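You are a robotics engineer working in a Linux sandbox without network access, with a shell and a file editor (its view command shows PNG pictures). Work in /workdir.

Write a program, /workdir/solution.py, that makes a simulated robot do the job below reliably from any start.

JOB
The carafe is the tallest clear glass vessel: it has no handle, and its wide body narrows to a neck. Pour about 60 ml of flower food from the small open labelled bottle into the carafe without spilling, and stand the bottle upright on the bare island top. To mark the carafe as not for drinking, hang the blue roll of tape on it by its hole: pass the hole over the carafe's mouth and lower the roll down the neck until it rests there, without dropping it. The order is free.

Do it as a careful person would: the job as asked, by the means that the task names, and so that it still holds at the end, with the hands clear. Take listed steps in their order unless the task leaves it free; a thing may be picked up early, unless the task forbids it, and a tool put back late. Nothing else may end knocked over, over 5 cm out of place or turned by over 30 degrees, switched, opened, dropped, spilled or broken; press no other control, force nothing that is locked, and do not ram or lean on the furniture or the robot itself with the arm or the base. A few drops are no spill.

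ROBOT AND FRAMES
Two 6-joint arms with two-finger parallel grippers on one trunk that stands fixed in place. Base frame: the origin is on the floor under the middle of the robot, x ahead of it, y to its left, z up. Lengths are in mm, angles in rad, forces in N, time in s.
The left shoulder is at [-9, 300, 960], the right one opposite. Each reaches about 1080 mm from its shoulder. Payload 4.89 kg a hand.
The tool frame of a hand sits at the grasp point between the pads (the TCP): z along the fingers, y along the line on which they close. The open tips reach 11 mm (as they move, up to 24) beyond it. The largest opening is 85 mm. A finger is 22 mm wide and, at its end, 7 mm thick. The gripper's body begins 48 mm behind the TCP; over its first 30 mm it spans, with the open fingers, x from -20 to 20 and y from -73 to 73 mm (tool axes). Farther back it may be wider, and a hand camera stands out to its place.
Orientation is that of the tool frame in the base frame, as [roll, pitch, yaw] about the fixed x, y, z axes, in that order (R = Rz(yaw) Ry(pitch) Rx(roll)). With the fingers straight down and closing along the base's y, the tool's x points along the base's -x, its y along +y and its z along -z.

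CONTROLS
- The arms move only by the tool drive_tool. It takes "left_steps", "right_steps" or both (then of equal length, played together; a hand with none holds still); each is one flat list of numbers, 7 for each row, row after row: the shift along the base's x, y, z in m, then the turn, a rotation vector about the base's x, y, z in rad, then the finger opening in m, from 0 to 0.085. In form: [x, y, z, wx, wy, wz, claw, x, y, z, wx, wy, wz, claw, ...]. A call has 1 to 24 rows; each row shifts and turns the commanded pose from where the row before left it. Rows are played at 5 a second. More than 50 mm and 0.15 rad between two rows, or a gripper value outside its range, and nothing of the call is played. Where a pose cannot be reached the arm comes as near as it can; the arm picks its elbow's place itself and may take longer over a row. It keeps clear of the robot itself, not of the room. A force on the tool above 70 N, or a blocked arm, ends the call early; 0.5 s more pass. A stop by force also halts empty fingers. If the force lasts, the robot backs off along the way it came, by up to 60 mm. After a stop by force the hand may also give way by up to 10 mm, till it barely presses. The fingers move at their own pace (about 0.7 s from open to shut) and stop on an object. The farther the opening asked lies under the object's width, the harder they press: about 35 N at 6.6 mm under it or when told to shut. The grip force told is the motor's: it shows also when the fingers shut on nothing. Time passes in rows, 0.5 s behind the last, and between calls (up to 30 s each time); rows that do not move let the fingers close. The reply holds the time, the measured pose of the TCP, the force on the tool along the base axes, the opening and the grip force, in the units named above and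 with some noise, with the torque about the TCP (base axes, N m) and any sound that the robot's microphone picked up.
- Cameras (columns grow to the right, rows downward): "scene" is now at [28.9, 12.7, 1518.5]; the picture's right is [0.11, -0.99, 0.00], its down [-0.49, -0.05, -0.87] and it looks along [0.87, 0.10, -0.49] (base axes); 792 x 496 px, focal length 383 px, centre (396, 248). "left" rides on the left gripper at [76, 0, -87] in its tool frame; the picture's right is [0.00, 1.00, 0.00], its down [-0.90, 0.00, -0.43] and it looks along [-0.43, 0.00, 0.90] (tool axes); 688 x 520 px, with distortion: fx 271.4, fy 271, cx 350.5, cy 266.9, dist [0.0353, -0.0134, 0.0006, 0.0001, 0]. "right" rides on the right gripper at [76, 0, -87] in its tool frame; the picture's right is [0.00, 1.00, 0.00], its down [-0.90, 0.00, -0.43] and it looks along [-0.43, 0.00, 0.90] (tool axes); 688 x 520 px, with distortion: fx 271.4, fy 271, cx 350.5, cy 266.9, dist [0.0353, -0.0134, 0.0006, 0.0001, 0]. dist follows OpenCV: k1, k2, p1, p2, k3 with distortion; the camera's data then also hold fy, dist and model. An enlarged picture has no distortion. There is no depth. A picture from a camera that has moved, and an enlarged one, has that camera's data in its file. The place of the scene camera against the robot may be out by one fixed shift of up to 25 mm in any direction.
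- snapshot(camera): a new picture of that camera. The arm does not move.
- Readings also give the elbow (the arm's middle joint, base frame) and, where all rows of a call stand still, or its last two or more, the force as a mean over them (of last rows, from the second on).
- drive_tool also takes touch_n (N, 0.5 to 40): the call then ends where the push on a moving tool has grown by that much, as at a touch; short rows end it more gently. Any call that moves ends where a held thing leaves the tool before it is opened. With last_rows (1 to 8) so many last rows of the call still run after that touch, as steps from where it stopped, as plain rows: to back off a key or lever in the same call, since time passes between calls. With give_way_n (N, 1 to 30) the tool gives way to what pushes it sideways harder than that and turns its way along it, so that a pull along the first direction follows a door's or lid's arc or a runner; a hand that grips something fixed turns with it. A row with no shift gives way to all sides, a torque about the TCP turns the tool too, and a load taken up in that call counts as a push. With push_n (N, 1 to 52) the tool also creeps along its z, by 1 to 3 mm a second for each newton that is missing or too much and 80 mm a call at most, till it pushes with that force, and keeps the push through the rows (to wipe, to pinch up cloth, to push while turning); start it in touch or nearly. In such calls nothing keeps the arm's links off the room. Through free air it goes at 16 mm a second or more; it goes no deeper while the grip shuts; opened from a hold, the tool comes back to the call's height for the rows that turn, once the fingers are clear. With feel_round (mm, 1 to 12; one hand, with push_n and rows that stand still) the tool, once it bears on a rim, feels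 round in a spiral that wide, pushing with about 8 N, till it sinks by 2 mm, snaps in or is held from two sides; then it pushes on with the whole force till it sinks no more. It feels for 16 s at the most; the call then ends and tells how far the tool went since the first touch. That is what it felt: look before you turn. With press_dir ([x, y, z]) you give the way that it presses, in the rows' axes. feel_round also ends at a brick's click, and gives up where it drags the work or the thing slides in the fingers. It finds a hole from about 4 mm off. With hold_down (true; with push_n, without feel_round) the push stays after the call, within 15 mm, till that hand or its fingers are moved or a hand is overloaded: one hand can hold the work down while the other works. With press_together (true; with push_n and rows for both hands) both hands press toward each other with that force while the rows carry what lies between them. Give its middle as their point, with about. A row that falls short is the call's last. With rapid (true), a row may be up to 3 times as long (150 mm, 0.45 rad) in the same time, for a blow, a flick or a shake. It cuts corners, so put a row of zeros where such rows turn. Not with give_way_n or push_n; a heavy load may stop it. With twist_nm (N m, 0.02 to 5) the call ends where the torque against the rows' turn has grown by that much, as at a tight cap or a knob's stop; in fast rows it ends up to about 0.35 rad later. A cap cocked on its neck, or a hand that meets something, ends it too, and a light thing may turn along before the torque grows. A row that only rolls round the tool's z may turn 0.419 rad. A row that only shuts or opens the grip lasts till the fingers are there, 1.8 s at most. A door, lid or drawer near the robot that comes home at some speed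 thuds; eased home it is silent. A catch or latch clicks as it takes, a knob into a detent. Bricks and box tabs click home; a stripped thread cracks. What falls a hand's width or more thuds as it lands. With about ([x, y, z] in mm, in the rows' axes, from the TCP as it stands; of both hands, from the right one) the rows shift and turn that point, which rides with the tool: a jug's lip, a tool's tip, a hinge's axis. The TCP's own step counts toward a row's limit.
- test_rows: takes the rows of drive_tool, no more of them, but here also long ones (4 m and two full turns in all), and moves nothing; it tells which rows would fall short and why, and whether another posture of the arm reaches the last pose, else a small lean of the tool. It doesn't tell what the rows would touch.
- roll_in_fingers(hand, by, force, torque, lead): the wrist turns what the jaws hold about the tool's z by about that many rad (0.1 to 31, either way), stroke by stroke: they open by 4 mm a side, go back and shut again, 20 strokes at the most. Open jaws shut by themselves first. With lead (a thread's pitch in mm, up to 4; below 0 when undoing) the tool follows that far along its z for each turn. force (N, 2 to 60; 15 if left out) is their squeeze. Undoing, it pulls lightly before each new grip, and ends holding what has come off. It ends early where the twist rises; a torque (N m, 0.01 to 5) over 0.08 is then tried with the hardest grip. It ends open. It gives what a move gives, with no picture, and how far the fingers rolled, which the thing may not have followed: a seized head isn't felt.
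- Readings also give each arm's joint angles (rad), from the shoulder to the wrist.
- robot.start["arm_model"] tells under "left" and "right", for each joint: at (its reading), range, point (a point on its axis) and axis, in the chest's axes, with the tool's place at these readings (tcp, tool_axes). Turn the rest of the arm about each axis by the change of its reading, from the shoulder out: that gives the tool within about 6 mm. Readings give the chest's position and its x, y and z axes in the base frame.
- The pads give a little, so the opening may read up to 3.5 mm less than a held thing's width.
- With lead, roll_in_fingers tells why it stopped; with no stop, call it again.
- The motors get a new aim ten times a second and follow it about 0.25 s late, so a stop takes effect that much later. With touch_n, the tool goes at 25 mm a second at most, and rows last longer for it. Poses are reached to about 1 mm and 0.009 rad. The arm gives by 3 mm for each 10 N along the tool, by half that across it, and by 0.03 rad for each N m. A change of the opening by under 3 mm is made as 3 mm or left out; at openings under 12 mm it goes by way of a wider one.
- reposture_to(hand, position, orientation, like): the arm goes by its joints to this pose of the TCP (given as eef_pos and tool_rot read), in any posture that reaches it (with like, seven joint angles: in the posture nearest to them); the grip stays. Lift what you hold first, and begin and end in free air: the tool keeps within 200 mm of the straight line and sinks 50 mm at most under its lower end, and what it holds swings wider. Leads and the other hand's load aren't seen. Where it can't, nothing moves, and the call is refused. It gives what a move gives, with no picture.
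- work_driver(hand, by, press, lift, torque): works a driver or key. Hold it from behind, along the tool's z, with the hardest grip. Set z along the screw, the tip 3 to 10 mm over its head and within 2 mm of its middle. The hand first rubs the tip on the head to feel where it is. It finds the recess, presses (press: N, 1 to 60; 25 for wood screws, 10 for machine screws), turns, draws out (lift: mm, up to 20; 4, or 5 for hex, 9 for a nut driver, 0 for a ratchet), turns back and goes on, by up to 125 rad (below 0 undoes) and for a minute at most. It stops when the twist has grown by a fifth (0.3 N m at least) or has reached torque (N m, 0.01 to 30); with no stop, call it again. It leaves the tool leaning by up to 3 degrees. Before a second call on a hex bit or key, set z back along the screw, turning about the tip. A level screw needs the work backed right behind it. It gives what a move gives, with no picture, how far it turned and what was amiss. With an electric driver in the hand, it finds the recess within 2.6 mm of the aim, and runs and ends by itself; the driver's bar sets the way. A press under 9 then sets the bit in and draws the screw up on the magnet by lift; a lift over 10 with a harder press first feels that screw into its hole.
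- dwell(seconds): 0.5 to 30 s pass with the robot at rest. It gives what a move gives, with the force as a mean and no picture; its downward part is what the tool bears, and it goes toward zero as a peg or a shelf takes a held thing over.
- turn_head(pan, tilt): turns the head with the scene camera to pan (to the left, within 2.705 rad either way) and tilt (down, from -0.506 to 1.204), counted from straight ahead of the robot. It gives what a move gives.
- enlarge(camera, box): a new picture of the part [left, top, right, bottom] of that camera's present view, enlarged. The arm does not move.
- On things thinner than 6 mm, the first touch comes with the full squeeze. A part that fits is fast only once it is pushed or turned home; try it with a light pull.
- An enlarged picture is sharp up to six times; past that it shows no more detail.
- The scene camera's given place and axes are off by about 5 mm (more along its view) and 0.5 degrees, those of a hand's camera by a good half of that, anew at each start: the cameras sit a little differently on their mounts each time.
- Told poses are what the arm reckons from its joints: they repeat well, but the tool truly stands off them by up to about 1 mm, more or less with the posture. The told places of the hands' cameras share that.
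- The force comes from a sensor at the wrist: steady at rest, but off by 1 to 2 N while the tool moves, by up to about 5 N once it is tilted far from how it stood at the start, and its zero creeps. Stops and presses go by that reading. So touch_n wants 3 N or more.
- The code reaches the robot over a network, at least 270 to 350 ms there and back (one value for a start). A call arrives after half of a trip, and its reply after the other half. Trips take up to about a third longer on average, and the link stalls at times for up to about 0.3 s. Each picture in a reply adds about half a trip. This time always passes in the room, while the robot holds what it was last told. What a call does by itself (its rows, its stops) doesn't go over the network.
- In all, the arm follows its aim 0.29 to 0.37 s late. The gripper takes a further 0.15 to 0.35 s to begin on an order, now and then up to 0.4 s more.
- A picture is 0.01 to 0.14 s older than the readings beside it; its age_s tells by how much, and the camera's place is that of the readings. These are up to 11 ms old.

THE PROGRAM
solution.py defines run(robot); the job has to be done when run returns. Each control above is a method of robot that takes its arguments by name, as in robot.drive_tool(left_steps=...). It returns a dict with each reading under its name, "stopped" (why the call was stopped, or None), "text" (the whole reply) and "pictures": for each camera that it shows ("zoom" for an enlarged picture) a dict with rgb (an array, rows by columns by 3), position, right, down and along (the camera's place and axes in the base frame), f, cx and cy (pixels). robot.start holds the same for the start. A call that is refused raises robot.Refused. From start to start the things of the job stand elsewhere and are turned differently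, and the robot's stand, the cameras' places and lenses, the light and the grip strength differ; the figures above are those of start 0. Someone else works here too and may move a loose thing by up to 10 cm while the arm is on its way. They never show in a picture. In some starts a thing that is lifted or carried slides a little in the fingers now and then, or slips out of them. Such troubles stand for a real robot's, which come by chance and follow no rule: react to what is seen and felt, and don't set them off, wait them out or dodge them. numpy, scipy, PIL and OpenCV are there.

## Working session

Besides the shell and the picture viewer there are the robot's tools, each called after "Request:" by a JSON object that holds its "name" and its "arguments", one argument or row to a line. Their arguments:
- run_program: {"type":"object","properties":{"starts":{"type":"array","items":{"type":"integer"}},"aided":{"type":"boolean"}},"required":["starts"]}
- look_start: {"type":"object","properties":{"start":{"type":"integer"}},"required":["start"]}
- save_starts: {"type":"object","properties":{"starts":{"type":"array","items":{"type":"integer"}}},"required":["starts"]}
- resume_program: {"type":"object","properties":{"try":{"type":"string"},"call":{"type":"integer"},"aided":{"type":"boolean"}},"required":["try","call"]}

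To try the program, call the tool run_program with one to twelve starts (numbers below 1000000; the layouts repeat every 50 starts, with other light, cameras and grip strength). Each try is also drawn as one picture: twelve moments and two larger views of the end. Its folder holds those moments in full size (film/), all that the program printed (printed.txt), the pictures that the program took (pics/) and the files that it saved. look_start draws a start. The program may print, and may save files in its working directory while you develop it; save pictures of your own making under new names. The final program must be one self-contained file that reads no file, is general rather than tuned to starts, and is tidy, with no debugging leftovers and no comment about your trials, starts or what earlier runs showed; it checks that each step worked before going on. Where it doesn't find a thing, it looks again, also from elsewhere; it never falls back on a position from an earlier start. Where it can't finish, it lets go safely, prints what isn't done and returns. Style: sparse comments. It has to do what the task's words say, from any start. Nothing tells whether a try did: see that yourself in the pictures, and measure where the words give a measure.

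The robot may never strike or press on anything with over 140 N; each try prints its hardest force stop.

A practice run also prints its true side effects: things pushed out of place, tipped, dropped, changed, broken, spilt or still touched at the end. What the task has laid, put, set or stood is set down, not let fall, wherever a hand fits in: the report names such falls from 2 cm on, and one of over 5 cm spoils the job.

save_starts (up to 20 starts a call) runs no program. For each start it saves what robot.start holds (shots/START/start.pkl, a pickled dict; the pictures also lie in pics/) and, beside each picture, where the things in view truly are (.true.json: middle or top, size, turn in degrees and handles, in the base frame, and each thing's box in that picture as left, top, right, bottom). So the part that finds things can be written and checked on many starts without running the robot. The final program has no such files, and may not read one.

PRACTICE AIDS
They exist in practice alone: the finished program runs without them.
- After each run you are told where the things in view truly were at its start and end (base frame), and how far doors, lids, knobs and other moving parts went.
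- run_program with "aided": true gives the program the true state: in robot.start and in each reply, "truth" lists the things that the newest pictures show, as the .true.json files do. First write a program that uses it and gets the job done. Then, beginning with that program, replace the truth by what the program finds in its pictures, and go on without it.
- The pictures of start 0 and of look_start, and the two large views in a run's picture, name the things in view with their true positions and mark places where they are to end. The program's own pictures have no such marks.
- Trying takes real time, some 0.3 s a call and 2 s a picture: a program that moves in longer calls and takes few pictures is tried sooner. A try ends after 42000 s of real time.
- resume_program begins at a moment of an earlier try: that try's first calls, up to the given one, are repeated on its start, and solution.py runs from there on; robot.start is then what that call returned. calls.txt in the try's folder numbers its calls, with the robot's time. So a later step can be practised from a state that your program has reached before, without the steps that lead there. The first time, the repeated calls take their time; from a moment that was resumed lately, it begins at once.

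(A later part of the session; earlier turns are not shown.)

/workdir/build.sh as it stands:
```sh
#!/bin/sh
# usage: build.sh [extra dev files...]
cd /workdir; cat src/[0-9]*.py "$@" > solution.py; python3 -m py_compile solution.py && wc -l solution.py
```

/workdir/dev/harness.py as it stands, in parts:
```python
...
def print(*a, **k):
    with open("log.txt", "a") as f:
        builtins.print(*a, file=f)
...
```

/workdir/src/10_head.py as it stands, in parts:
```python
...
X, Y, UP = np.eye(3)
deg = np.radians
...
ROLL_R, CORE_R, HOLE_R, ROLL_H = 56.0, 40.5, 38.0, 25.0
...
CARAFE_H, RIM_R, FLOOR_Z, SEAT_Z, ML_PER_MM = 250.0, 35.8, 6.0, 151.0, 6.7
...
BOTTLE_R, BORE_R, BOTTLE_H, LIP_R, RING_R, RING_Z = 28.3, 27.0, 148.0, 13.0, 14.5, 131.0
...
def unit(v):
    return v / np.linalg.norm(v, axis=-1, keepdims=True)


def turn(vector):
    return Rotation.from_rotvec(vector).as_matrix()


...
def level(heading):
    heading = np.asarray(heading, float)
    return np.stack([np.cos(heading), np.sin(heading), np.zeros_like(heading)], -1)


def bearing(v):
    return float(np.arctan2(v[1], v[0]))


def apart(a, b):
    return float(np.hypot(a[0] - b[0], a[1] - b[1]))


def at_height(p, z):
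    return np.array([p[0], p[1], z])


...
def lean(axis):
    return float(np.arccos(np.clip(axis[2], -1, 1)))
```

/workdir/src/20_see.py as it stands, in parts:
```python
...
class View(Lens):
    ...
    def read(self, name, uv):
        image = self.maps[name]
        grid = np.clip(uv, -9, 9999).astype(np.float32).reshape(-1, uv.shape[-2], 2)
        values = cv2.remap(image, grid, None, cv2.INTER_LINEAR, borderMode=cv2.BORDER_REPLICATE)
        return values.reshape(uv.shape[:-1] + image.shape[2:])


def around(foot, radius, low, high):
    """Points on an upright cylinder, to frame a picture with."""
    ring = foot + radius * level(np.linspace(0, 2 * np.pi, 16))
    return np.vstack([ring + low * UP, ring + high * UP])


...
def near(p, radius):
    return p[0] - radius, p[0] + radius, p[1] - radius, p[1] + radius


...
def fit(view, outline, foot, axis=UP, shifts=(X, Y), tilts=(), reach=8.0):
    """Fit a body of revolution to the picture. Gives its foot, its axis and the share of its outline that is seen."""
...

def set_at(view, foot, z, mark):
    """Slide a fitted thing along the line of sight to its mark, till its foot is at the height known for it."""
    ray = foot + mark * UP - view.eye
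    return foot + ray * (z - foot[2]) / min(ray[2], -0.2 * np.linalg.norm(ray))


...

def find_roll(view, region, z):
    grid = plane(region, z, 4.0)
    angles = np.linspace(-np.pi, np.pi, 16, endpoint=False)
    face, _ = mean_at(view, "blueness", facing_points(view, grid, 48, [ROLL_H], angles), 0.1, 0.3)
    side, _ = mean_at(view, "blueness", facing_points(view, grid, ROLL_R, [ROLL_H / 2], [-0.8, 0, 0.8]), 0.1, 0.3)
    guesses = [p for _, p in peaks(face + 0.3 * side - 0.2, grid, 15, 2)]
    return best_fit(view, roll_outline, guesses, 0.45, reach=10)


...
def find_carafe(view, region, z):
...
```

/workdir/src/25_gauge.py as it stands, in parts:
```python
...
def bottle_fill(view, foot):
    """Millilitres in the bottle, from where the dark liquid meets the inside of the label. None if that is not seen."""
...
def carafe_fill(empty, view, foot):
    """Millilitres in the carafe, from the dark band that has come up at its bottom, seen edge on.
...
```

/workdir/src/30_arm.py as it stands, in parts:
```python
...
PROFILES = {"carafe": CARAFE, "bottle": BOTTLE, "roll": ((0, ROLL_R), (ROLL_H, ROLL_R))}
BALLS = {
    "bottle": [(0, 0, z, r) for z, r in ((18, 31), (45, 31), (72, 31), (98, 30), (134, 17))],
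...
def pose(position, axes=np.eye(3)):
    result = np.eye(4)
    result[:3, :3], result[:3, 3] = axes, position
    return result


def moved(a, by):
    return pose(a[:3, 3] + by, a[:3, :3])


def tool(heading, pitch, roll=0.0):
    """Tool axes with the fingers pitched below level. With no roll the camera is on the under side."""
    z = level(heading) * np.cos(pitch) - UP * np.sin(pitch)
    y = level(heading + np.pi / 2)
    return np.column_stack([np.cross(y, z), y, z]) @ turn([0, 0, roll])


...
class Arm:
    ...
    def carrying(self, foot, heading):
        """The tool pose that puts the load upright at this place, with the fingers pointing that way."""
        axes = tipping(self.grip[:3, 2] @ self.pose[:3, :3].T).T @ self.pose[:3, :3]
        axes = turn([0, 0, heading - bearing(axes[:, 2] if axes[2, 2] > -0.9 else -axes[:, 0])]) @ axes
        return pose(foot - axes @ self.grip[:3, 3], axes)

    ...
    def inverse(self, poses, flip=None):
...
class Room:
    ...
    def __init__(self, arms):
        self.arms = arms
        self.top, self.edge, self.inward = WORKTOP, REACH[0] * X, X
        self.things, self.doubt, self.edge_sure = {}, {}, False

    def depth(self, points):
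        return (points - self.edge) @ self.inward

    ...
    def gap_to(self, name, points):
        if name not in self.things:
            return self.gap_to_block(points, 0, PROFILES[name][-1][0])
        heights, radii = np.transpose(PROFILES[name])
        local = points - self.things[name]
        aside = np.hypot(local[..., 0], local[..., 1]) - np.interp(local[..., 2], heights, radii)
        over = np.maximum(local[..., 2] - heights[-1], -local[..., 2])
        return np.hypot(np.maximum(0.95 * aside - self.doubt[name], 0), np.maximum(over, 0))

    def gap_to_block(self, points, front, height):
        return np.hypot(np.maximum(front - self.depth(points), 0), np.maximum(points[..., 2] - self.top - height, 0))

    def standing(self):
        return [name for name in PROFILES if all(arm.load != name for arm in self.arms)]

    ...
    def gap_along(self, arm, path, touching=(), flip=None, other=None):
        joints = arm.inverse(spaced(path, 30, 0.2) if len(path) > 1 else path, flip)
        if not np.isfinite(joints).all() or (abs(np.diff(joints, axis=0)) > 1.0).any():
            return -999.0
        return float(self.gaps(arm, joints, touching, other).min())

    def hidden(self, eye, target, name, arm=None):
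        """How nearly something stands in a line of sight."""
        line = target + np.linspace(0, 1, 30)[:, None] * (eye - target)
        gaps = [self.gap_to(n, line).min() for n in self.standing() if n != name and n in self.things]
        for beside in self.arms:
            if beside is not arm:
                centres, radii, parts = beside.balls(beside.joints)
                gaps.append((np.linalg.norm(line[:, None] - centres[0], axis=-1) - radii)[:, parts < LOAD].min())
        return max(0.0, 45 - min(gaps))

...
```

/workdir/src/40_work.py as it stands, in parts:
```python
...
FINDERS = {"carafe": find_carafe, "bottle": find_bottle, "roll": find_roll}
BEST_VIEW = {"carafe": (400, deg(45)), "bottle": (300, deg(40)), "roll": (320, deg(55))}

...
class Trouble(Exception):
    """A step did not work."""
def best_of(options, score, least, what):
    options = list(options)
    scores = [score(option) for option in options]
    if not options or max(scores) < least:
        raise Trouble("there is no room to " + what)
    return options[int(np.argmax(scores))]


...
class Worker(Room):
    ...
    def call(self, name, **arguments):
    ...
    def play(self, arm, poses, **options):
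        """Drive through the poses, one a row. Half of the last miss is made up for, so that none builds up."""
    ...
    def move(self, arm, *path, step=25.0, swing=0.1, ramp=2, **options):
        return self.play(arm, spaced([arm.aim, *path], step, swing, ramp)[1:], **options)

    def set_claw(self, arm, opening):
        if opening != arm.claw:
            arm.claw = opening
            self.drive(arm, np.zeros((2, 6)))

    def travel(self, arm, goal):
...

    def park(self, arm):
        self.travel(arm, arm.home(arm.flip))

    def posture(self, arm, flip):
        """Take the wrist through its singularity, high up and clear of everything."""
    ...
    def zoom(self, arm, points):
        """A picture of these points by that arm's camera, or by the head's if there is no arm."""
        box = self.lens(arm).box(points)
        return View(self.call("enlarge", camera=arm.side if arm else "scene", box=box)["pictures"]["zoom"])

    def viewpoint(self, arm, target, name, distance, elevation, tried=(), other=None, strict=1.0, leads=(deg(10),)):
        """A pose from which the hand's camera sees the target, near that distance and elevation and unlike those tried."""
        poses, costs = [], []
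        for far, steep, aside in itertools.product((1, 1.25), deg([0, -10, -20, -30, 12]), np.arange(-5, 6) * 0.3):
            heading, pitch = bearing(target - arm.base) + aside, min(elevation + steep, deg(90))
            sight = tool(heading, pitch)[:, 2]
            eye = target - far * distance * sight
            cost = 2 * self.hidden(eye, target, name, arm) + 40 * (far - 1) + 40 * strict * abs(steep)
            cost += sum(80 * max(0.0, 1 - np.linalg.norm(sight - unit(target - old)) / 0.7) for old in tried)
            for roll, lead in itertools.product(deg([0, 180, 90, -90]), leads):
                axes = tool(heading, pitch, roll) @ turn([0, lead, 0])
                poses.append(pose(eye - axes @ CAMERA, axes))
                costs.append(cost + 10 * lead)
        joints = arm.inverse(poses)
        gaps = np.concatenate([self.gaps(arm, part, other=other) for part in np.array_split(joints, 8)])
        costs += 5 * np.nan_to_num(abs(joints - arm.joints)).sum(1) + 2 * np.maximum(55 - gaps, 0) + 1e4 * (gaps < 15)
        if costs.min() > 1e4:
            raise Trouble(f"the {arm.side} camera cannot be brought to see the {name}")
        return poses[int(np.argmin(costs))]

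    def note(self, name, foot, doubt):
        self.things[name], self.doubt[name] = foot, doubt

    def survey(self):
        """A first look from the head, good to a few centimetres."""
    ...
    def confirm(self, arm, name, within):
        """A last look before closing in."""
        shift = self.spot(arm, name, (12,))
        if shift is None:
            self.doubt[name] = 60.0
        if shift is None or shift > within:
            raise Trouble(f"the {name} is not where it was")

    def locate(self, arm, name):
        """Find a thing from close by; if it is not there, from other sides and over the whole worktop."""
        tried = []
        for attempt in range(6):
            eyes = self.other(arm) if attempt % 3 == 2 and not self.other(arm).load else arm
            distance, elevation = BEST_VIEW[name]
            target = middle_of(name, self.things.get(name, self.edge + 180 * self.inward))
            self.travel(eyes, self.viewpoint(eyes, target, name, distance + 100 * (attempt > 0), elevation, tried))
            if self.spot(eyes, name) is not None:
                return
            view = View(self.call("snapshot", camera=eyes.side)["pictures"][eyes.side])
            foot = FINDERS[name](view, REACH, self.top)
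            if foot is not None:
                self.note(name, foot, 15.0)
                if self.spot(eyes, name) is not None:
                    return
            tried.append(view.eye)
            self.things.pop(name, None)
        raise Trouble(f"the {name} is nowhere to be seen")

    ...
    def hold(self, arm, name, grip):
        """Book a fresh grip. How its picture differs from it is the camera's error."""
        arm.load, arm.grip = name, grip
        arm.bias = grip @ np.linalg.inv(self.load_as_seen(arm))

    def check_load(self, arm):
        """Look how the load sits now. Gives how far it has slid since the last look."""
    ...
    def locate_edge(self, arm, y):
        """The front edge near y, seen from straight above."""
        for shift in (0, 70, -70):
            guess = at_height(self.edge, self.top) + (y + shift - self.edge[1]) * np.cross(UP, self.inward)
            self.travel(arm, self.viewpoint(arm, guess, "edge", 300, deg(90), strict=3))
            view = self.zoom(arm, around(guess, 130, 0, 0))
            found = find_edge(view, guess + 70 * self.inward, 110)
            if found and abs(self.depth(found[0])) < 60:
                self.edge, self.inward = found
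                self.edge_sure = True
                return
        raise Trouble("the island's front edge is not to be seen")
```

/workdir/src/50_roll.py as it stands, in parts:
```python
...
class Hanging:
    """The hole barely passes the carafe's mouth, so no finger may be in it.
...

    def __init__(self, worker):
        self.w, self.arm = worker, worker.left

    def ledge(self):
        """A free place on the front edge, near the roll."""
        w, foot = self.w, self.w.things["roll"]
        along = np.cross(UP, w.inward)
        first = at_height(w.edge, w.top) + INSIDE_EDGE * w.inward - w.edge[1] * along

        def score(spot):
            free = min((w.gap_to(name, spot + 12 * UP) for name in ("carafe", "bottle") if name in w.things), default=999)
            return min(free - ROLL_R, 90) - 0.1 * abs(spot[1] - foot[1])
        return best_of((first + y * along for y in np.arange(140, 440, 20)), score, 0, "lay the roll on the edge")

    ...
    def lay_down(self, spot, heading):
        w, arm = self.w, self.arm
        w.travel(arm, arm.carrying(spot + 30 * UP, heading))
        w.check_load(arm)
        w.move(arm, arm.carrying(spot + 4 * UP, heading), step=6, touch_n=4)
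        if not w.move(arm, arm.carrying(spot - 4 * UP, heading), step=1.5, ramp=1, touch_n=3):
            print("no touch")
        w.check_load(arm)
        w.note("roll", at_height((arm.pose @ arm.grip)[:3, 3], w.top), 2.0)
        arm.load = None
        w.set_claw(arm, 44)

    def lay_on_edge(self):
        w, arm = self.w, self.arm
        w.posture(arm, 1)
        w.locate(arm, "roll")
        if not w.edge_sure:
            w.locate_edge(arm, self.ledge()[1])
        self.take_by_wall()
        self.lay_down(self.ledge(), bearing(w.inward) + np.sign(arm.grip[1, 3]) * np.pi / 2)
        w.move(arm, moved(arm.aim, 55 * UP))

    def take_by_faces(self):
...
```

```bash
cd /workdir; python3 - <<'EOF'
s=open('src/20_see.py').read()
a=s.index('def set_at('); b=s.index('def find_roll(')
s=s[:a]+'''def set_at(view, foot, z, mark, doubt=0.0):
    """Slide a fitted thing along the line of sight to its mark, toward the height that its foot is known to have."""
    ray = unit(foot + mark * UP - view.eye)
    return at_height(foot + ray * (z - foot[2]) * ray[2] / (ray[2] ** 2 + doubt), z)


def best_fit(view, outline, guesses, least, reach=8.0):
    """The guess that fits best. Its range is left free, as the camera's height is not known exactly."""
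    fits = [fit(view, outline, guess, shifts=(X, Y, UP), reach=reach) for guess in guesses]
    foot, _, seen = max(fits, key=lambda f: f[2] * (abs(f[0][2] - guesses[0][2]) < 45), default=(None, None, 0))
    if seen < least:
        return None
    return set_at(view, foot, guesses[0][2], outline(view.eye - foot)[0][0][:, 2].mean(), 0.4)


'''+s[b:]
open('src/20_see.py','w').write(s)

s=open('src/30_arm.py').read()
s=s.replace("self.things, self.doubt, self.edge_sure = {}, {}, False","self.things, self.doubt, self.lost, self.edge_sure = {}, {}, set(), False\n        self.shapes = dict(PROFILES)")
s=s.replace("return self.gap_to_block(points, 0, PROFILES[name][-1][0])","return self.gap_to_block(points, 0, self.shapes[name][-1][0])")
s=s.replace("np.transpose(PROFILES[name])","np.transpose(self.shapes[name])")
s=s.replace("return [name for name in PROFILES if all(arm.load != name for arm in self.arms)]","return [name for name in self.shapes if name not in self.lost and all(arm.load != name for arm in self.arms)]")
s=s.replace('BALLS = {','CARAFE_WITH_ROLL = ((0, 49), (115, 49), (135, ROLL_R), (192, ROLL_R), (215, 37), (250, 37))\nBALLS = {')
s=s.replace("return max(0.0, 45 - min(gaps))","return max(0.0, 45 - min(gaps, default=45))")
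open('src/30_arm.py','w').write(s)

s=open('src/40_work.py').read()
s=s.replace('''BEST_VIEW = {"carafe": (400, deg(45)), "bottle": (300, deg(40)), "roll": (320, deg(55))}''',
'''BEST_VIEW = {"carafe": (380, (48, 40, 58, 30)), "bottle": (280, (45, 50, 40, 32)), "roll": (320, (55, 65, 45, 75, 35))}''')
a=s.index('    def viewpoint('); b=s.index('            cost += sum(80')
s=s[:a]+'''    def viewpoint(self, arm, target, name, distances, elevations, tried=(), other=None, leads=(10,)):
        """A pose for the hand's camera to see the target from, unlike those tried. Choices are listed best first.

        Elevations are in degrees, and so are leads, the angles by which the line of sight is nearer to the fingers.
        """
        poses, costs = [], []
        for (i, distance), (j, elevation), k in itertools.product(enumerate(distances), enumerate(elevations), range(-6, 7)):
            heading, pitch = bearing(target - arm.base) + 0.25 * k, deg(elevation)
            sight = tool(heading, pitch)[:, 2]
            eye = target - distance * sight
            cost = 2 * self.hidden(eye, target, name, arm) + 8 * i + 16 * j
'''+s[b:]
s=s.replace("itertools.product(deg([0, 180, 90, -90]), leads)","itertools.product(deg([0, 180, 90, -90]), deg(leads))")
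s=s.replace("self.viewpoint(eyes, target, name, distance + 100 * (attempt > 0), elevation, tried)","self.viewpoint(eyes, target, name, distance + 100 * (attempt > 0) + np.array([0, 70]), elevations, tried)")
s=s.replace("distance, elevation = BEST_VIEW[name]","distance, elevations = BEST_VIEW[name]")
s=s.replace('self.viewpoint(arm, guess, "edge", 300, deg(90), strict=3)','self.viewpoint(arm, guess, "edge", (300, 380), (90,))')
s=s.replace('''        raise Trouble(f"the {name} is nowhere to be seen")''','''        self.lost.add(name)
        raise Trouble(f"the {name} is nowhere to be seen")''')
s=s.replace('''        self.things[name], self.doubt[name] = foot, doubt
''','''        self.things[name], self.doubt[name] = foot, doubt
        self.lost.discard(name)
''')
s=s.replace('''    def park(self''','''    def let_go(self, arm):
        """Open a little and draw the fingers out along their own line, if there is room behind."""
        arm.load = None
        self.set_claw(arm, max(arm.claw, min(arm.width + 9, 85.0), 20.0))
        back = moved(arm.aim, -60 * arm.aim[:3, 2])
        if self.gap_along(arm, [arm.pose, back], (*self.shapes, "island")) > 0:
            self.move(arm, back, step=10)

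    def park(self''')
s=s.replace('''        shift = self.spot(arm, name, (12,))
''','''        shift = self.spot(arm, name, (14,))
''')
open('src/40_work.py','w').write(s)

s=open('src/50_roll.py').read().rstrip('\n')+'\n'
s=s.replace('''    def __init__(self, worker):
        self.w, self.arm = worker, worker.left
''','''    def __init__(self, worker):
        self.w, self.arm, self.eyes = worker, worker.left, worker.right
        self.threaded = False

    def missing(self):
        return [] if "roll" not in self.w.shapes else ["the roll of tape does not hang on the carafe"]
''')
s=s.replace('''        w.note("roll", at_height((arm.pose @ arm.grip)[:3, 3], w.top), 2.0)
        arm.load = None
        w.set_claw(arm, 44)
''','''        w.note("roll", at_height(self.held(), w.top), 2.0)
        w.set_claw(arm, 44)
        w.let_go(arm)
''').replace('''        w.move(arm, moved(arm.aim, 55 * UP))
''','')
s=s.replace('''    def ledge(self):
        """A free place on the front edge, near the roll."""
        w, foot = self.w, self.w.things["roll"]
''','''    def held(self):
        return (self.arm.pose @ self.arm.grip)[:3, 3]

    def ledge(self):
        """A free place on the front edge, near the roll."""
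        w, foot = self.w, self.held() if self.arm.load else self.w.things["roll"]
''')
s+='''
    def bring_over_mouth(self):
        """Bring the roll over the carafe and the other hand's camera over both. Gives the heading and the rim as seen."""
        w, arm, eyes = self.w, self.arm, self.eyes
        foot, high = w.things["carafe"], w.top + CARAFE_H + 65

        def stops(heading):
            aside = at_height(foot, high) - 140 * level(heading)
            places = (aside, at_height(foot, high), foot + SEAT_Z * UP, foot + SEAT_Z * UP - 70 * level(heading))
            return [arm.carrying(place, heading) for place in places]

        def score(heading):
            return min(w.gap_along(arm, stops(heading), ("carafe",)), 60) - 15 * abs(heading - bearing(foot - arm.base))
        heading = best_of(deg(np.arange(-90, 50, 10)), score, -5, "lower the roll over the carafe")
        aside, over = stops(heading)[:2]
        if self.held()[2] < w.top + 60:
            inward = moved(arm.aim, 55 * w.inward + 55 * UP)
            rise = [arm.aim, inward, moved(inward, (high - self.held()[2] - 55) * UP)]
            if w.gap_along(arm, rise, ("island",)) > 25:
                w.move(arm, *rise[1:], step=18)
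        w.travel(arm, aside)
        w.check_load(arm)
        w.posture(eyes, 1)
        w.travel(eyes, w.viewpoint(eyes, foot + CARAFE_H * UP, "carafe", (230, 280), (90, 82, 74, 66, 58, 50),
                                   other=arm.inverse(over)[0], leads=(10, 38)))
        view = w.zoom(eyes, around(foot, 65, CARAFE_H, CARAFE_H + 30))
        guess = find_carafe(view, near(foot, 25), w.top)
        rim, _, seen = fit(view, rim_outline, foot if guess is None else guess, shifts=(X, Y, UP), reach=5)
        print("   rim", rim, seen, "elevation", np.degrees(lean(unit(view.eye - foot - CARAFE_H * UP))))
        if seen < 0.6 or abs(rim[2] - w.top) > 15:
            w.doubt["carafe"] = 60.0
            raise Trouble("the carafe is not where it was")
        w.note("carafe", set_at(view, rim, w.top, CARAFE_H), 2.0)
        return heading, rim

    def offset(self, rim):
        """How far the hole's middle is from the mouth's, both taken from one picture."""
        w, held = self.w, self.held()
        view = w.zoom(self.eyes, around(w.things["carafe"], 65, held[2] - w.top, max(held[2] - w.top + ROLL_H, CARAFE_H)))
        hole, _, seen = fit(view, roll_outline, held, shifts=(X, Y, UP))
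        mouth, _, mouth_seen = fit(view, rim_outline, rim, reach=2.5)
        print("   offset", set_at(view, hole, held[2], ROLL_H) - set_at(view, rim, w.top, CARAFE_H), round(seen, 2), mouth - rim, round(mouth_seen, 2))
        if seen < 0.45:
            w.check_load(self.arm)
            raise Trouble("the roll is not seen over the carafe")
        if mouth_seen < 0.25:
            w.doubt["carafe"] = 60.0
            raise Trouble("the carafe's mouth is not seen in the roll's hole")
        mouth = mouth if mouth_seen > 0.6 and apart(mouth, rim) > 0.5 else rim
        return at_height(set_at(view, hole, held[2], ROLL_H) - set_at(view, mouth, w.top, CARAFE_H), 0)

    def sink(self, height, step):
        """Lower the roll till its under side is that high over the worktop. True if it touched before."""
        drop = self.w.top + height - self.held()[2]
        return drop < -0.5 and self.w.move(self.arm, moved(self.arm.aim, drop * UP), step=step, ramp=1, touch_n=3)

    def thread(self):
        w, arm = self.w, self.arm
        heading, rim = self.bring_over_mouth()
        foot = w.things["carafe"]
        w.move(arm, *(arm.carrying(foot + (CARAFE_H + over) * UP, heading) for over in (65, 25)), step=20)
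        w.check_load(arm)
        w.move(arm, arm.carrying(foot + (CARAFE_H + 6) * UP, heading), step=5, touch_n=4)
        for attempt in range(14):
            lead = 0.8 * (attempt > 2) * level(2.4 * attempt)
            for _ in range(4):
                miss = self.offset(rim) - lead
                if np.linalg.norm(miss) < 0.45:
                    break
                w.move(arm, moved(arm.aim, -0.8 * miss), step=3, ramp=1)
            if not (self.sink(CARAFE_H - 6, 1.0) or self.sink(CARAFE_H - ROLL_H - 4, 2.0) or self.sink(SEAT_Z + 9, 4.0)):
                self.sink(SEAT_Z - 8, 1.0)
            print("   sank to", self.held()[2] - w.top)
            if self.held()[2] < w.top + SEAT_Z + 8:
                return
            w.move(arm, moved(arm.aim, 2.5 * UP), step=2)
        raise Trouble("the roll does not pass the carafe's mouth")

    def release(self):
        w, arm = self.w, self.arm
        w.note("carafe", at_height(self.held(), w.top), 2.0)
        self.threaded = True
        w.let_go(arm)

    def check(self):
        """The roll has to lie round the neck, low down and level."""
        w, foot = self.w, self.w.things["carafe"]
        self.threaded = False
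        view = w.zoom(self.arm, around(foot, 75, SEAT_Z - 15, SEAT_Z + 45))
        seat, axis, seen = fit(view, roll_outline, foot + SEAT_Z * UP, shifts=(X, Y, UP), tilts=(X, Y), reach=10)
        print("   seat", seat - foot, np.degrees(axis), seen)
        if seen < 0.45 or np.linalg.norm(seat - foot - SEAT_Z * UP) > 15 or lean(axis) > deg(20):
            w.things.pop("roll", None)
            raise Trouble("the roll is not seen on the carafe's neck")
        w.shapes["carafe"] = CARAFE_WITH_ROLL
        del w.shapes["roll"]

    def work(self):
        w = self.w
        if w.doubt.get("carafe", 99) > 10:
            w.locate(self.eyes, "carafe")
        if not self.arm.load:
            w.park(self.eyes)
            self.lay_on_edge()
            self.take_by_faces()
        self.thread()
        self.release()
        self.check()

    def recover(self):
        w, arm = self.w, self.arm
        if not arm.load or arm.width < 8:
            w.let_go(arm)
        elif arm.flip > 0:
            self.lay_down(w.things["roll"], bearing(-arm.pose[:3, 0]))
        elif apart(self.held(), w.things["carafe"]) < 30:
            w.move(arm, moved(arm.aim, (w.top + CARAFE_H + 60 - self.held()[2]) * UP), step=4, touch_n=5)

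    def give_up(self):
        if self.arm.load:
            self.lay_down(self.ledge(), bearing(self.w.inward))


'''
open('src/50_roll.py','w').write(s)
EOF
cat > src/60_pour.py <<'EOF'
# ---------------------------------------------------------------- the flower food

DOSE, GRIP_Z, REST = 60.0, 65.0, 70.0


def tilt_that_leaves(millilitres):
    """The tilt, in degrees, at which one short pour leaves this much in the bottle."""
    return 93.0 + (90.0 - millilitres) / 8.5


class Pouring:
    """The right hand pours in short goes, while the left hand's camera watches the level in the carafe."""

    def __init__(self, worker):
        self.w, self.arm, self.eyes = worker, worker.right, worker.left
        self.fill, self.poured, self.origin, self.stood = None, 0.0, None, True
        self.way, self.tilt, self.steepest = None, 0.0, 0.0

    def missing(self):
        notes = [] if self.enough() else [f"only about {self.poured:.0f} ml of flower food are in the carafe"]
        return notes + ([] if self.stood else ["the bottle does not stand on the island again"])

    def enough(self):
        return self.poured > DOSE - 5

    def gauge_bottle(self, elevations):
        w, arm, tried = self.w, self.arm, []
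        for _ in range(3):
            foot = w.things["bottle"]
            w.travel(arm, w.viewpoint(arm, foot + 70 * UP, "bottle", (240, 300), elevations, tried))
            view = w.zoom(arm, around(foot, 42, 0, BOTTLE_H))
            seen_at, _, seen = fit(view, bottle_outline, foot, shifts=(X, Y, UP))
            fill = bottle_fill(view, seen_at) if seen > 0.5 else None
            print("   fill", fill, seen, seen_at - foot)
            if fill:
                return fill
            tried.append(view.eye)
        return None

    def take(self):
        w, arm = self.w, self.arm
        w.posture(arm, 1)
        w.set_claw(arm, 85)
        w.locate(arm, "bottle")
        self.fill = self.fill or self.gauge_bottle((45, 50))

        def grasp(option, short):
            axes = tool(*option)
            return pose(w.things["bottle"] + GRIP_Z * UP - short * axes[:, 2], axes)

        def score(option):
            path = [grasp(option, 130), grasp(option, 0), moved(grasp(option, 0), 60 * UP)]
            return min(w.gap_along(arm, path, ("bottle", "island")), 40) - 8 * abs(option[0] - toward) - 30 * abs(option[1] - deg(35))
        toward = bearing(w.things["bottle"] - arm.base)
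        option = best_of(itertools.product(toward + deg(np.arange(-70, 71, 10)), deg([35, 42, 28])), score, -10, "take the bottle")
        w.travel(arm, grasp(option, 130))
        for short in (65, 30, 0):
            w.confirm(arm, "bottle", 10)
            w.move(arm, grasp(option, short), step=10, touch_n=5)
        w.confirm(arm, "bottle", 10)
        w.set_claw(arm, 0)
        if abs(arm.width - 2 * BOTTLE_R + 2) > 6:
            w.set_claw(arm, 85)
            raise Trouble("the fingers missed the bottle")
        self.origin, self.stood = w.things["bottle"], False
        grip = np.linalg.inv(arm.pose) @ pose(self.origin)
        grip[1, 3] = 0
        w.hold(arm, "bottle", grip)
        w.move(arm, moved(arm.aim, 15 * UP), step=4)
        w.check_load(arm)
        w.move(arm, moved(arm.aim, 30 * UP), step=8)

    def tipped(self, tilt, way=None):
        """The tool pose with the bottle tipped sideways by that many degrees. From 60 on its lip is over the mouth."""
        heading, side = way or self.way
        toward = level(heading + side * np.pi / 2)
        back = np.clip(1 - tilt / 60, 0, 1)
        lip = self.w.things["carafe"] - (8 + 110 * back) * toward + (CARAFE_H + 28 + np.clip(82 - tilt, 0, 22) + 15 * back) * UP
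        axes = turn(deg(tilt) * np.cross(UP, toward))
        return pose(lip - axes @ (BOTTLE_H * UP + LIP_R * toward), axes) @ self.arm.carrying(np.zeros(3), heading)

    def tip_to(self, tilt):
        tilts = np.linspace(self.tilt, tilt, 15)
        self.tilt = max(self.tilt, tilt)
        self.w.move(self.arm, *(self.tipped(t) for t in tilts), step=20, swing=0.08, ramp=3)
        self.tilt = tilt

    def check_carafe(self):
        w, foot = self.w, self.w.things["carafe"]
        outline, z = (carafe_outline, 0) if "roll" in w.shapes else (roll_outline, SEAT_Z)
        view = w.zoom(self.eyes, around(foot, 75, 0 if z == 0 else z - 20, CARAFE_H if z == 0 else z + 45))
        seen_at, _, seen = fit(view, outline, foot + z * UP, shifts=(X, Y, UP))
        print("   carafe", seen_at - foot, seen)
        if seen < 0.4 or apart(seen_at, foot) > 14:
            w.doubt["carafe"] = 60.0
            raise Trouble("the carafe is not where it was")

    def bring_to_mouth(self):
        w, arm, eyes = self.w, self.arm, self.eyes
        if w.doubt.get("carafe", 99) > 10:
            w.locate(eyes, "carafe")
        foot = w.things["carafe"]
        w.park(eyes)

        def score(way):
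            gap = w.gap_along(arm, [self.tipped(t, way) for t in range(0, 111, 10)], ("carafe",))
            return min(gap, 50) - 10 * abs(way[0] - bearing(foot - arm.base) + 0.3 * way[1]) + 5 * way[1]
        self.way = best_of(itertools.product(deg(np.arange(-40, 91, 10)), (1, -1)), score, 0, "pour")
        w.travel(arm, self.tipped(0))
        w.check_load(arm)
        w.posture(eyes, -1)
        nearest = w.depth(foot) + 45
        w.travel(eyes, w.viewpoint(eyes, foot + 12 * UP, "carafe", max(nearest, 200) + 45 * np.arange(7), (0,),
                                   other=arm.inverse(self.tipped(90))[0]))
        self.check_carafe()
        self.tip_to(REST)

    def band(self):
        return self.w.zoom(self.eyes, around(self.w.things["carafe"], 55, -8, 45))

    def pour(self):
        w, arm = self.w, self.arm
        empty = self.band()
        for _ in range(10):
            w.check_load(arm)
            self.check_carafe()
            if self.steepest:
                tilt = self.steepest + np.clip((DOSE - self.poured) / 8.5, 0.4, 2.5)
            else:
                tilt = tilt_that_leaves((self.fill or 165) - DOSE + 10)
            self.steepest = tilt
            tilts = [*np.linspace(REST, tilt, 8)[1:], *[tilt] * 10, *np.linspace(tilt, REST, 6)[1:]]
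            w.play(arm, [self.tipped(t) for t in tilts])
            w.call("dwell", seconds=4)
            self.poured = carafe_fill(empty, self.band(), w.things["carafe"])[0]
            print("PULSE", self.fill, tilt, self.poured)
            if self.enough():
                return
        raise Trouble("too little comes out of the bottle")

    def put_back(self):
        w, arm = self.w, self.arm
        if self.tilt:
            self.tip_to(0)
        w.park(self.eyes)
        origin = self.origin + max(0.0, 60 - w.depth(self.origin)) * w.inward
        spots = [origin + (x, y, 0) for x in (0, -40, 40, -80) for y in (0, 40, 80) if 55 < w.depth(origin + x * X) < 300]

        def score(option):
            spot, heading = option
            down = arm.carrying(spot, heading)
            gap = w.gap_along(arm, [moved(down, 60 * UP), down, moved(down, -100 * down[:3, 2])], ("island",))
            return min(gap, 35) - 0.3 * apart(spot, origin) - 8 * abs(heading - bearing(spot - arm.base))
        spot, heading = best_of(itertools.product(spots or [origin], deg(np.arange(-60, 91, 15))), score, -30, "stand the bottle")
        w.travel(arm, arm.carrying(spot + 45 * UP, heading))
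        w.check_load(arm)
        w.move(arm, arm.carrying(spot + 7 * UP, heading), step=6, touch_n=4)
        if not w.move(arm, arm.carrying(spot - 12 * UP, heading), step=1.5, ramp=1, touch_n=4):
            raise Trouble("the bottle did not meet the worktop")
        print("   down at", (arm.pose @ arm.grip)[:3, 3] - spot)
        w.note("bottle", at_height((arm.pose @ arm.grip)[:3, 3], w.top), 3.0)
        w.set_claw(arm, 85)
        w.let_go(arm)
        w.move(arm, moved(arm.aim, -45 * arm.aim[:3, 2]))

    def work(self):
        w = self.w
        if not self.enough():
            if not self.arm.load:
                w.park(self.eyes)
                self.take()
            self.bring_to_mouth()
            self.pour()
        if self.arm.load:
            self.put_back()
        w.locate(self.arm, "bottle")
        self.stood = True
        left = self.gauge_bottle((55, 60))
        print("RESULT", self.fill, left, self.poured)

    def recover(self):
        if not self.arm.load or self.arm.width < 8:
            self.tilt = 0.0
            self.w.let_go(self.arm)
        elif self.tilt:
            self.tip_to(0)

    def give_up(self):
        if self.arm.load:
            self.put_back()
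            self.stood = True


EOF
cat > src/70_run.py <<'EOF'
# ---------------------------------------------------------------- the job

def worked(step, *arguments):
    try:
        step(*arguments)
    except Trouble as trouble:
        print("Trouble:", trouble)
        return False
    return True


def run(robot):
    worker = Worker(robot)
    worked(worker.survey)
    for name in ("bottle", "carafe"):
        worked(worker.locate, worker.right, name)
    tasks = Hanging(worker), Pouring(worker)
    for task in tasks:
        for _ in range(6):
            if worked(task.work):
                break
            worked(task.recover)
        else:
            worked(task.give_up)
    for arm in worker.arms:
        worked(worker.park, arm)
    missing = [words for task in tasks for words in task.missing()]
    print("Not done: " + "; ".join(missing) + "." if missing else "Done.")
EOF
cat > dev/tapeonly.py <<'EOF'
Pouring.work = lambda self: None
EOF
cat > dev/dry.py <<'EOF'
def _dry(self):
    self.band(); self.w.check_load(self.arm); self.check_carafe(); self.poured = 60
Pouring.pour = _dry
_tip = Pouring.tip_to
Pouring.tip_to = lambda self, tilt: _tip(self, min(tilt, 8))
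EOF
./build.sh dev/harness.py dev/dry.py
```

```text
1370 solution.py
```

Request:
{"name": "run_program", "arguments": {
  "starts": [0],
  "aided": true
}}

```text
start 0: the program ran to its end; ended at 232 s after 119 calls; force stops 0; side effects: none; picture: runs/019_start0/film.png
truly, at the start (base frame, mm): bottle of flower food middle [775.0, -363.0, 974.0], turned 138.0 degrees; carafe middle [713.0, -127.0, 1025.0], turned -1.0 degrees; island top top [1060.0, 150.0, 900.0], turned -90.0 degrees; masking tape middle [763.0, 125.0, 912.0], turned 167.0 degrees
truly, at the end (base frame, mm): bottle of flower food middle [775.0, -363.0, 974.0], turned 134.0 degrees; carafe middle [713.0, -127.0, 1025.0], turned -1.0 degrees; island top top [1060.0, 150.0, 900.0], turned -90.0 degrees; masking tape middle [713.0, -127.0, 1065.0], turned 140.0 degrees
truly, parts that move: top left island unit drawer slides from 0 (shut) to 475 (open) mm: 0 at the start, 0 to 0 on the way, 0 at the end; kitchen scale tare button slides from 0 (shut) to 2 (open) mm: -0 at the start, -0 to -0 on the way, -0 at the end; second left island unit drawer slides from 0 (shut) to 475 (open) mm: 0 at the start, 0 to 0 on the way, 0 at the end; left vase cupboard door turns from 0 (shut) to 108 (open) degrees: 0 at the start, 0 to 0 on the way, 0 at the end
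```

```bash
cd /workdir; grep -v "picture" runs/019_start0/log.txt | sed -n '8,200p' | cut -c1-130
```

```text
   note carafe [ 710.96 -126.98  900.  ] 4.0
   note roll [763.15 126.24 900.  ] 4.0
   note roll [764.42 125.03 900.  ] 4.0
      truth masking tape [717.0, 85.0, 912.0] 0 t 35.5
Trouble: the roll is not where it was
   note roll [718.19  84.76 900.  ] 4.0
   note roll [717.96  84.71 900.  ] 4.0
   note roll [718.07  85.03 900.  ] 4.0
  [31] stopped: stopped in row 9 (left hand): the force on the tool changed by as much as was asked; the commanded pose now lies o
touch True 899.7629721604862
      truth masking tape [717.0, 85.0, 913.0] 0 t 60.3
   in hand roll 0.75 [  0.23 -44.78  26.28] [  0.74   0.29 -57.29] 19.6
      truth masking tape [718.0, 86.0, 942.0] 0 t 62.9
      truth masking tape [623.0, 140.0, 942.0] 0 t 65.5
   in hand roll 0.75 [  0.45 -44.48  26.72] [  0.75   0.33 -57.29] 19.6
      truth masking tape [623.0, 139.0, 917.0] 0 t 68.2
  [39] stopped: stopped in row 6 (left hand): the force on the tool changed by as much as was asked; the commanded pose now lies o
      truth masking tape [623.0, 140.0, 913.0] 0 t 70.3
   in hand roll 0.75 [  0.33 -44.71  26.21] [  0.74   0.29 -57.29] 19.6
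   note roll [622.52 140.49 899.76] 2.0
      truth masking tape [623.0, 140.0, 912.0] 0 t 72.7
   on the edge [-0.3   0.92  1.97] 0.9166666865348816
   on the edge [0.28 0.4  1.87] 0.9722222089767456
      truth masking tape [623.0, 140.0, 913.0] 0 t 100.5
   in hand roll 0.94 [  2.01 -11.2   66.12] [ 0.02 57.29  0.43] 24.8
      truth masking tape [622.0, 141.0, 937.0] 0 t 103.2
      truth masking tape [622.0, 141.0, 938.0] 0 t 103.2
   in hand roll 0.93 [  1.94 -11.16  66.38] [ 0.02 57.29  0.67] 24.8
      truth masking tape [677.0, 141.0, 1229.0] 0 t 108.7
      truth masking tape [604.0, -37.0, 1227.0] 0 t 111.9
   in hand roll 0.94 [  2.21 -11.04  65.94] [-0.01 57.29  0.39] 24.8
   rim [ 712.56 -125.48  897.27] 1.0 elevation 0.20716208403235764
   note carafe [ 712.55 -125.49  899.76] 2.0
      truth masking tape [713.0, -126.0, 1188.0] 0 t 121.0
      truth masking tape [713.0, -127.0, 1188.0] 0 t 121.0
   in hand roll 0.94 [  1.8  -10.93  66.31] [ 0.09 57.29  0.48] 24.8
      truth masking tape [713.0, -126.0, 1168.0] 0 t 123.6
   offset [ -0.17   1.71 255.94] 0.78 [-0.01 -0.01  0.  ] 1.0
      truth masking tape [713.0, -127.0, 1168.0] 0 t 125.3
   offset [ -0.18   0.62 255.94] 0.79 [-0.01 -0.    0.  ] 1.0
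      truth masking tape [713.0, -128.0, 1168.0] 0 t 127.1
   offset [ -0.18  -0.27 256.54] 0.81 [0.   0.02 0.  ] 1.0
      truth masking tape [713.0, -127.0, 1155.0] 0 t 131.3
      truth masking tape [713.0, -127.0, 1132.0] 1 t 134.7
      truth masking tape [713.0, -128.0, 1072.0] 0 t 138.9
  [73] stopped: stopped in row 11 (left hand): the force on the tool changed by as much as was asked; the commanded pose now lies 
      truth masking tape [713.0, -127.0, 1065.0] 0 t 141.9
   sank to 153.6067919174984
   note carafe [ 712.87 -127.27  899.76] 2.0
   seat [ -0.11   2.76 154.9 ] [-0.26 -0.09 57.3 ] 1.0
   note bottle [ 775.57 -361.38  899.76] 4.0
   fill 148.63315119414625 0.926944375038147 [ 0.08 -1.58  3.4 ]
   note bottle [ 774.8  -363.55  899.76] 4.0
   note bottle [ 775.74 -363.24  899.76] 4.0
   note bottle [ 775.29 -363.12  899.76] 4.0
   note bottle [ 775.66 -362.99  899.76] 4.0
   in hand bottle 0.75 [51.48 -0.1  36.82] [-46.95   0.36 -32.84] 52.4
      truth bottle of flower food [775.0, -363.0, 988.0] 0 t 182.6
      truth bottle of flower food [776.0, -363.0, 989.0] 0 t 182.6
   in hand bottle 0.78 [51.06 -0.03 36.77] [-46.88   0.42 -32.94] 52.4
      truth bottle of flower food [776.0, -363.0, 1019.0] 1 t 185.2
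      truth bottle of flower food [735.0, -256.0, 1141.0] 0 t 189.6
   in hand bottle 0.7 [51.62 -0.11 36.24] [-46.95  -0.32 -32.83] 52.4
      truth bottle of flower food [735.0, -257.0, 1141.0] 0 t 195.3
   carafe [  0.36   1.02 154.75] 0.8678199648857117
      truth bottle of flower food [735.0, -251.0, 1141.0] 9 t 197.7
   in hand bottle 0.75 [51.4  -0.23 36.72] [-46.89  -0.09 -32.92] 52.4
   carafe [  0.44   1.02 154.75] 0.8515231609344482
      truth bottle of flower food [735.0, -256.0, 1142.0] 0 t 201.2
      truth bottle of flower food [735.0, -256.0, 1141.0] 1 t 206.3
      truth bottle of flower food [775.0, -362.0, 1019.0] 1 t 209.5
   in hand bottle 0.76 [51.34 -0.12 36.6 ] [-46.98   0.25 -32.8 ] 52.4
      truth bottle of flower food [775.0, -363.0, 981.0] 0 t 212.8
  [110] stopped: stopped in row 8 (right hand): the force on the tool changed by as much as was asked; the commanded pose now lies
      truth bottle of flower food [775.0, -363.0, 974.0] 0 t 215.3
   down at [0.26 0.26 0.24]
   note bottle [ 775.92 -362.73  899.76] 3.0
   note bottle [ 774.78 -363.05  899.76] 4.0
   fill 149.2311889865375 0.8198742866516113 [-0.87 -0.22  2.56]
RESULT 148.63315119414625 149.2311889865375 60
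Done.
```

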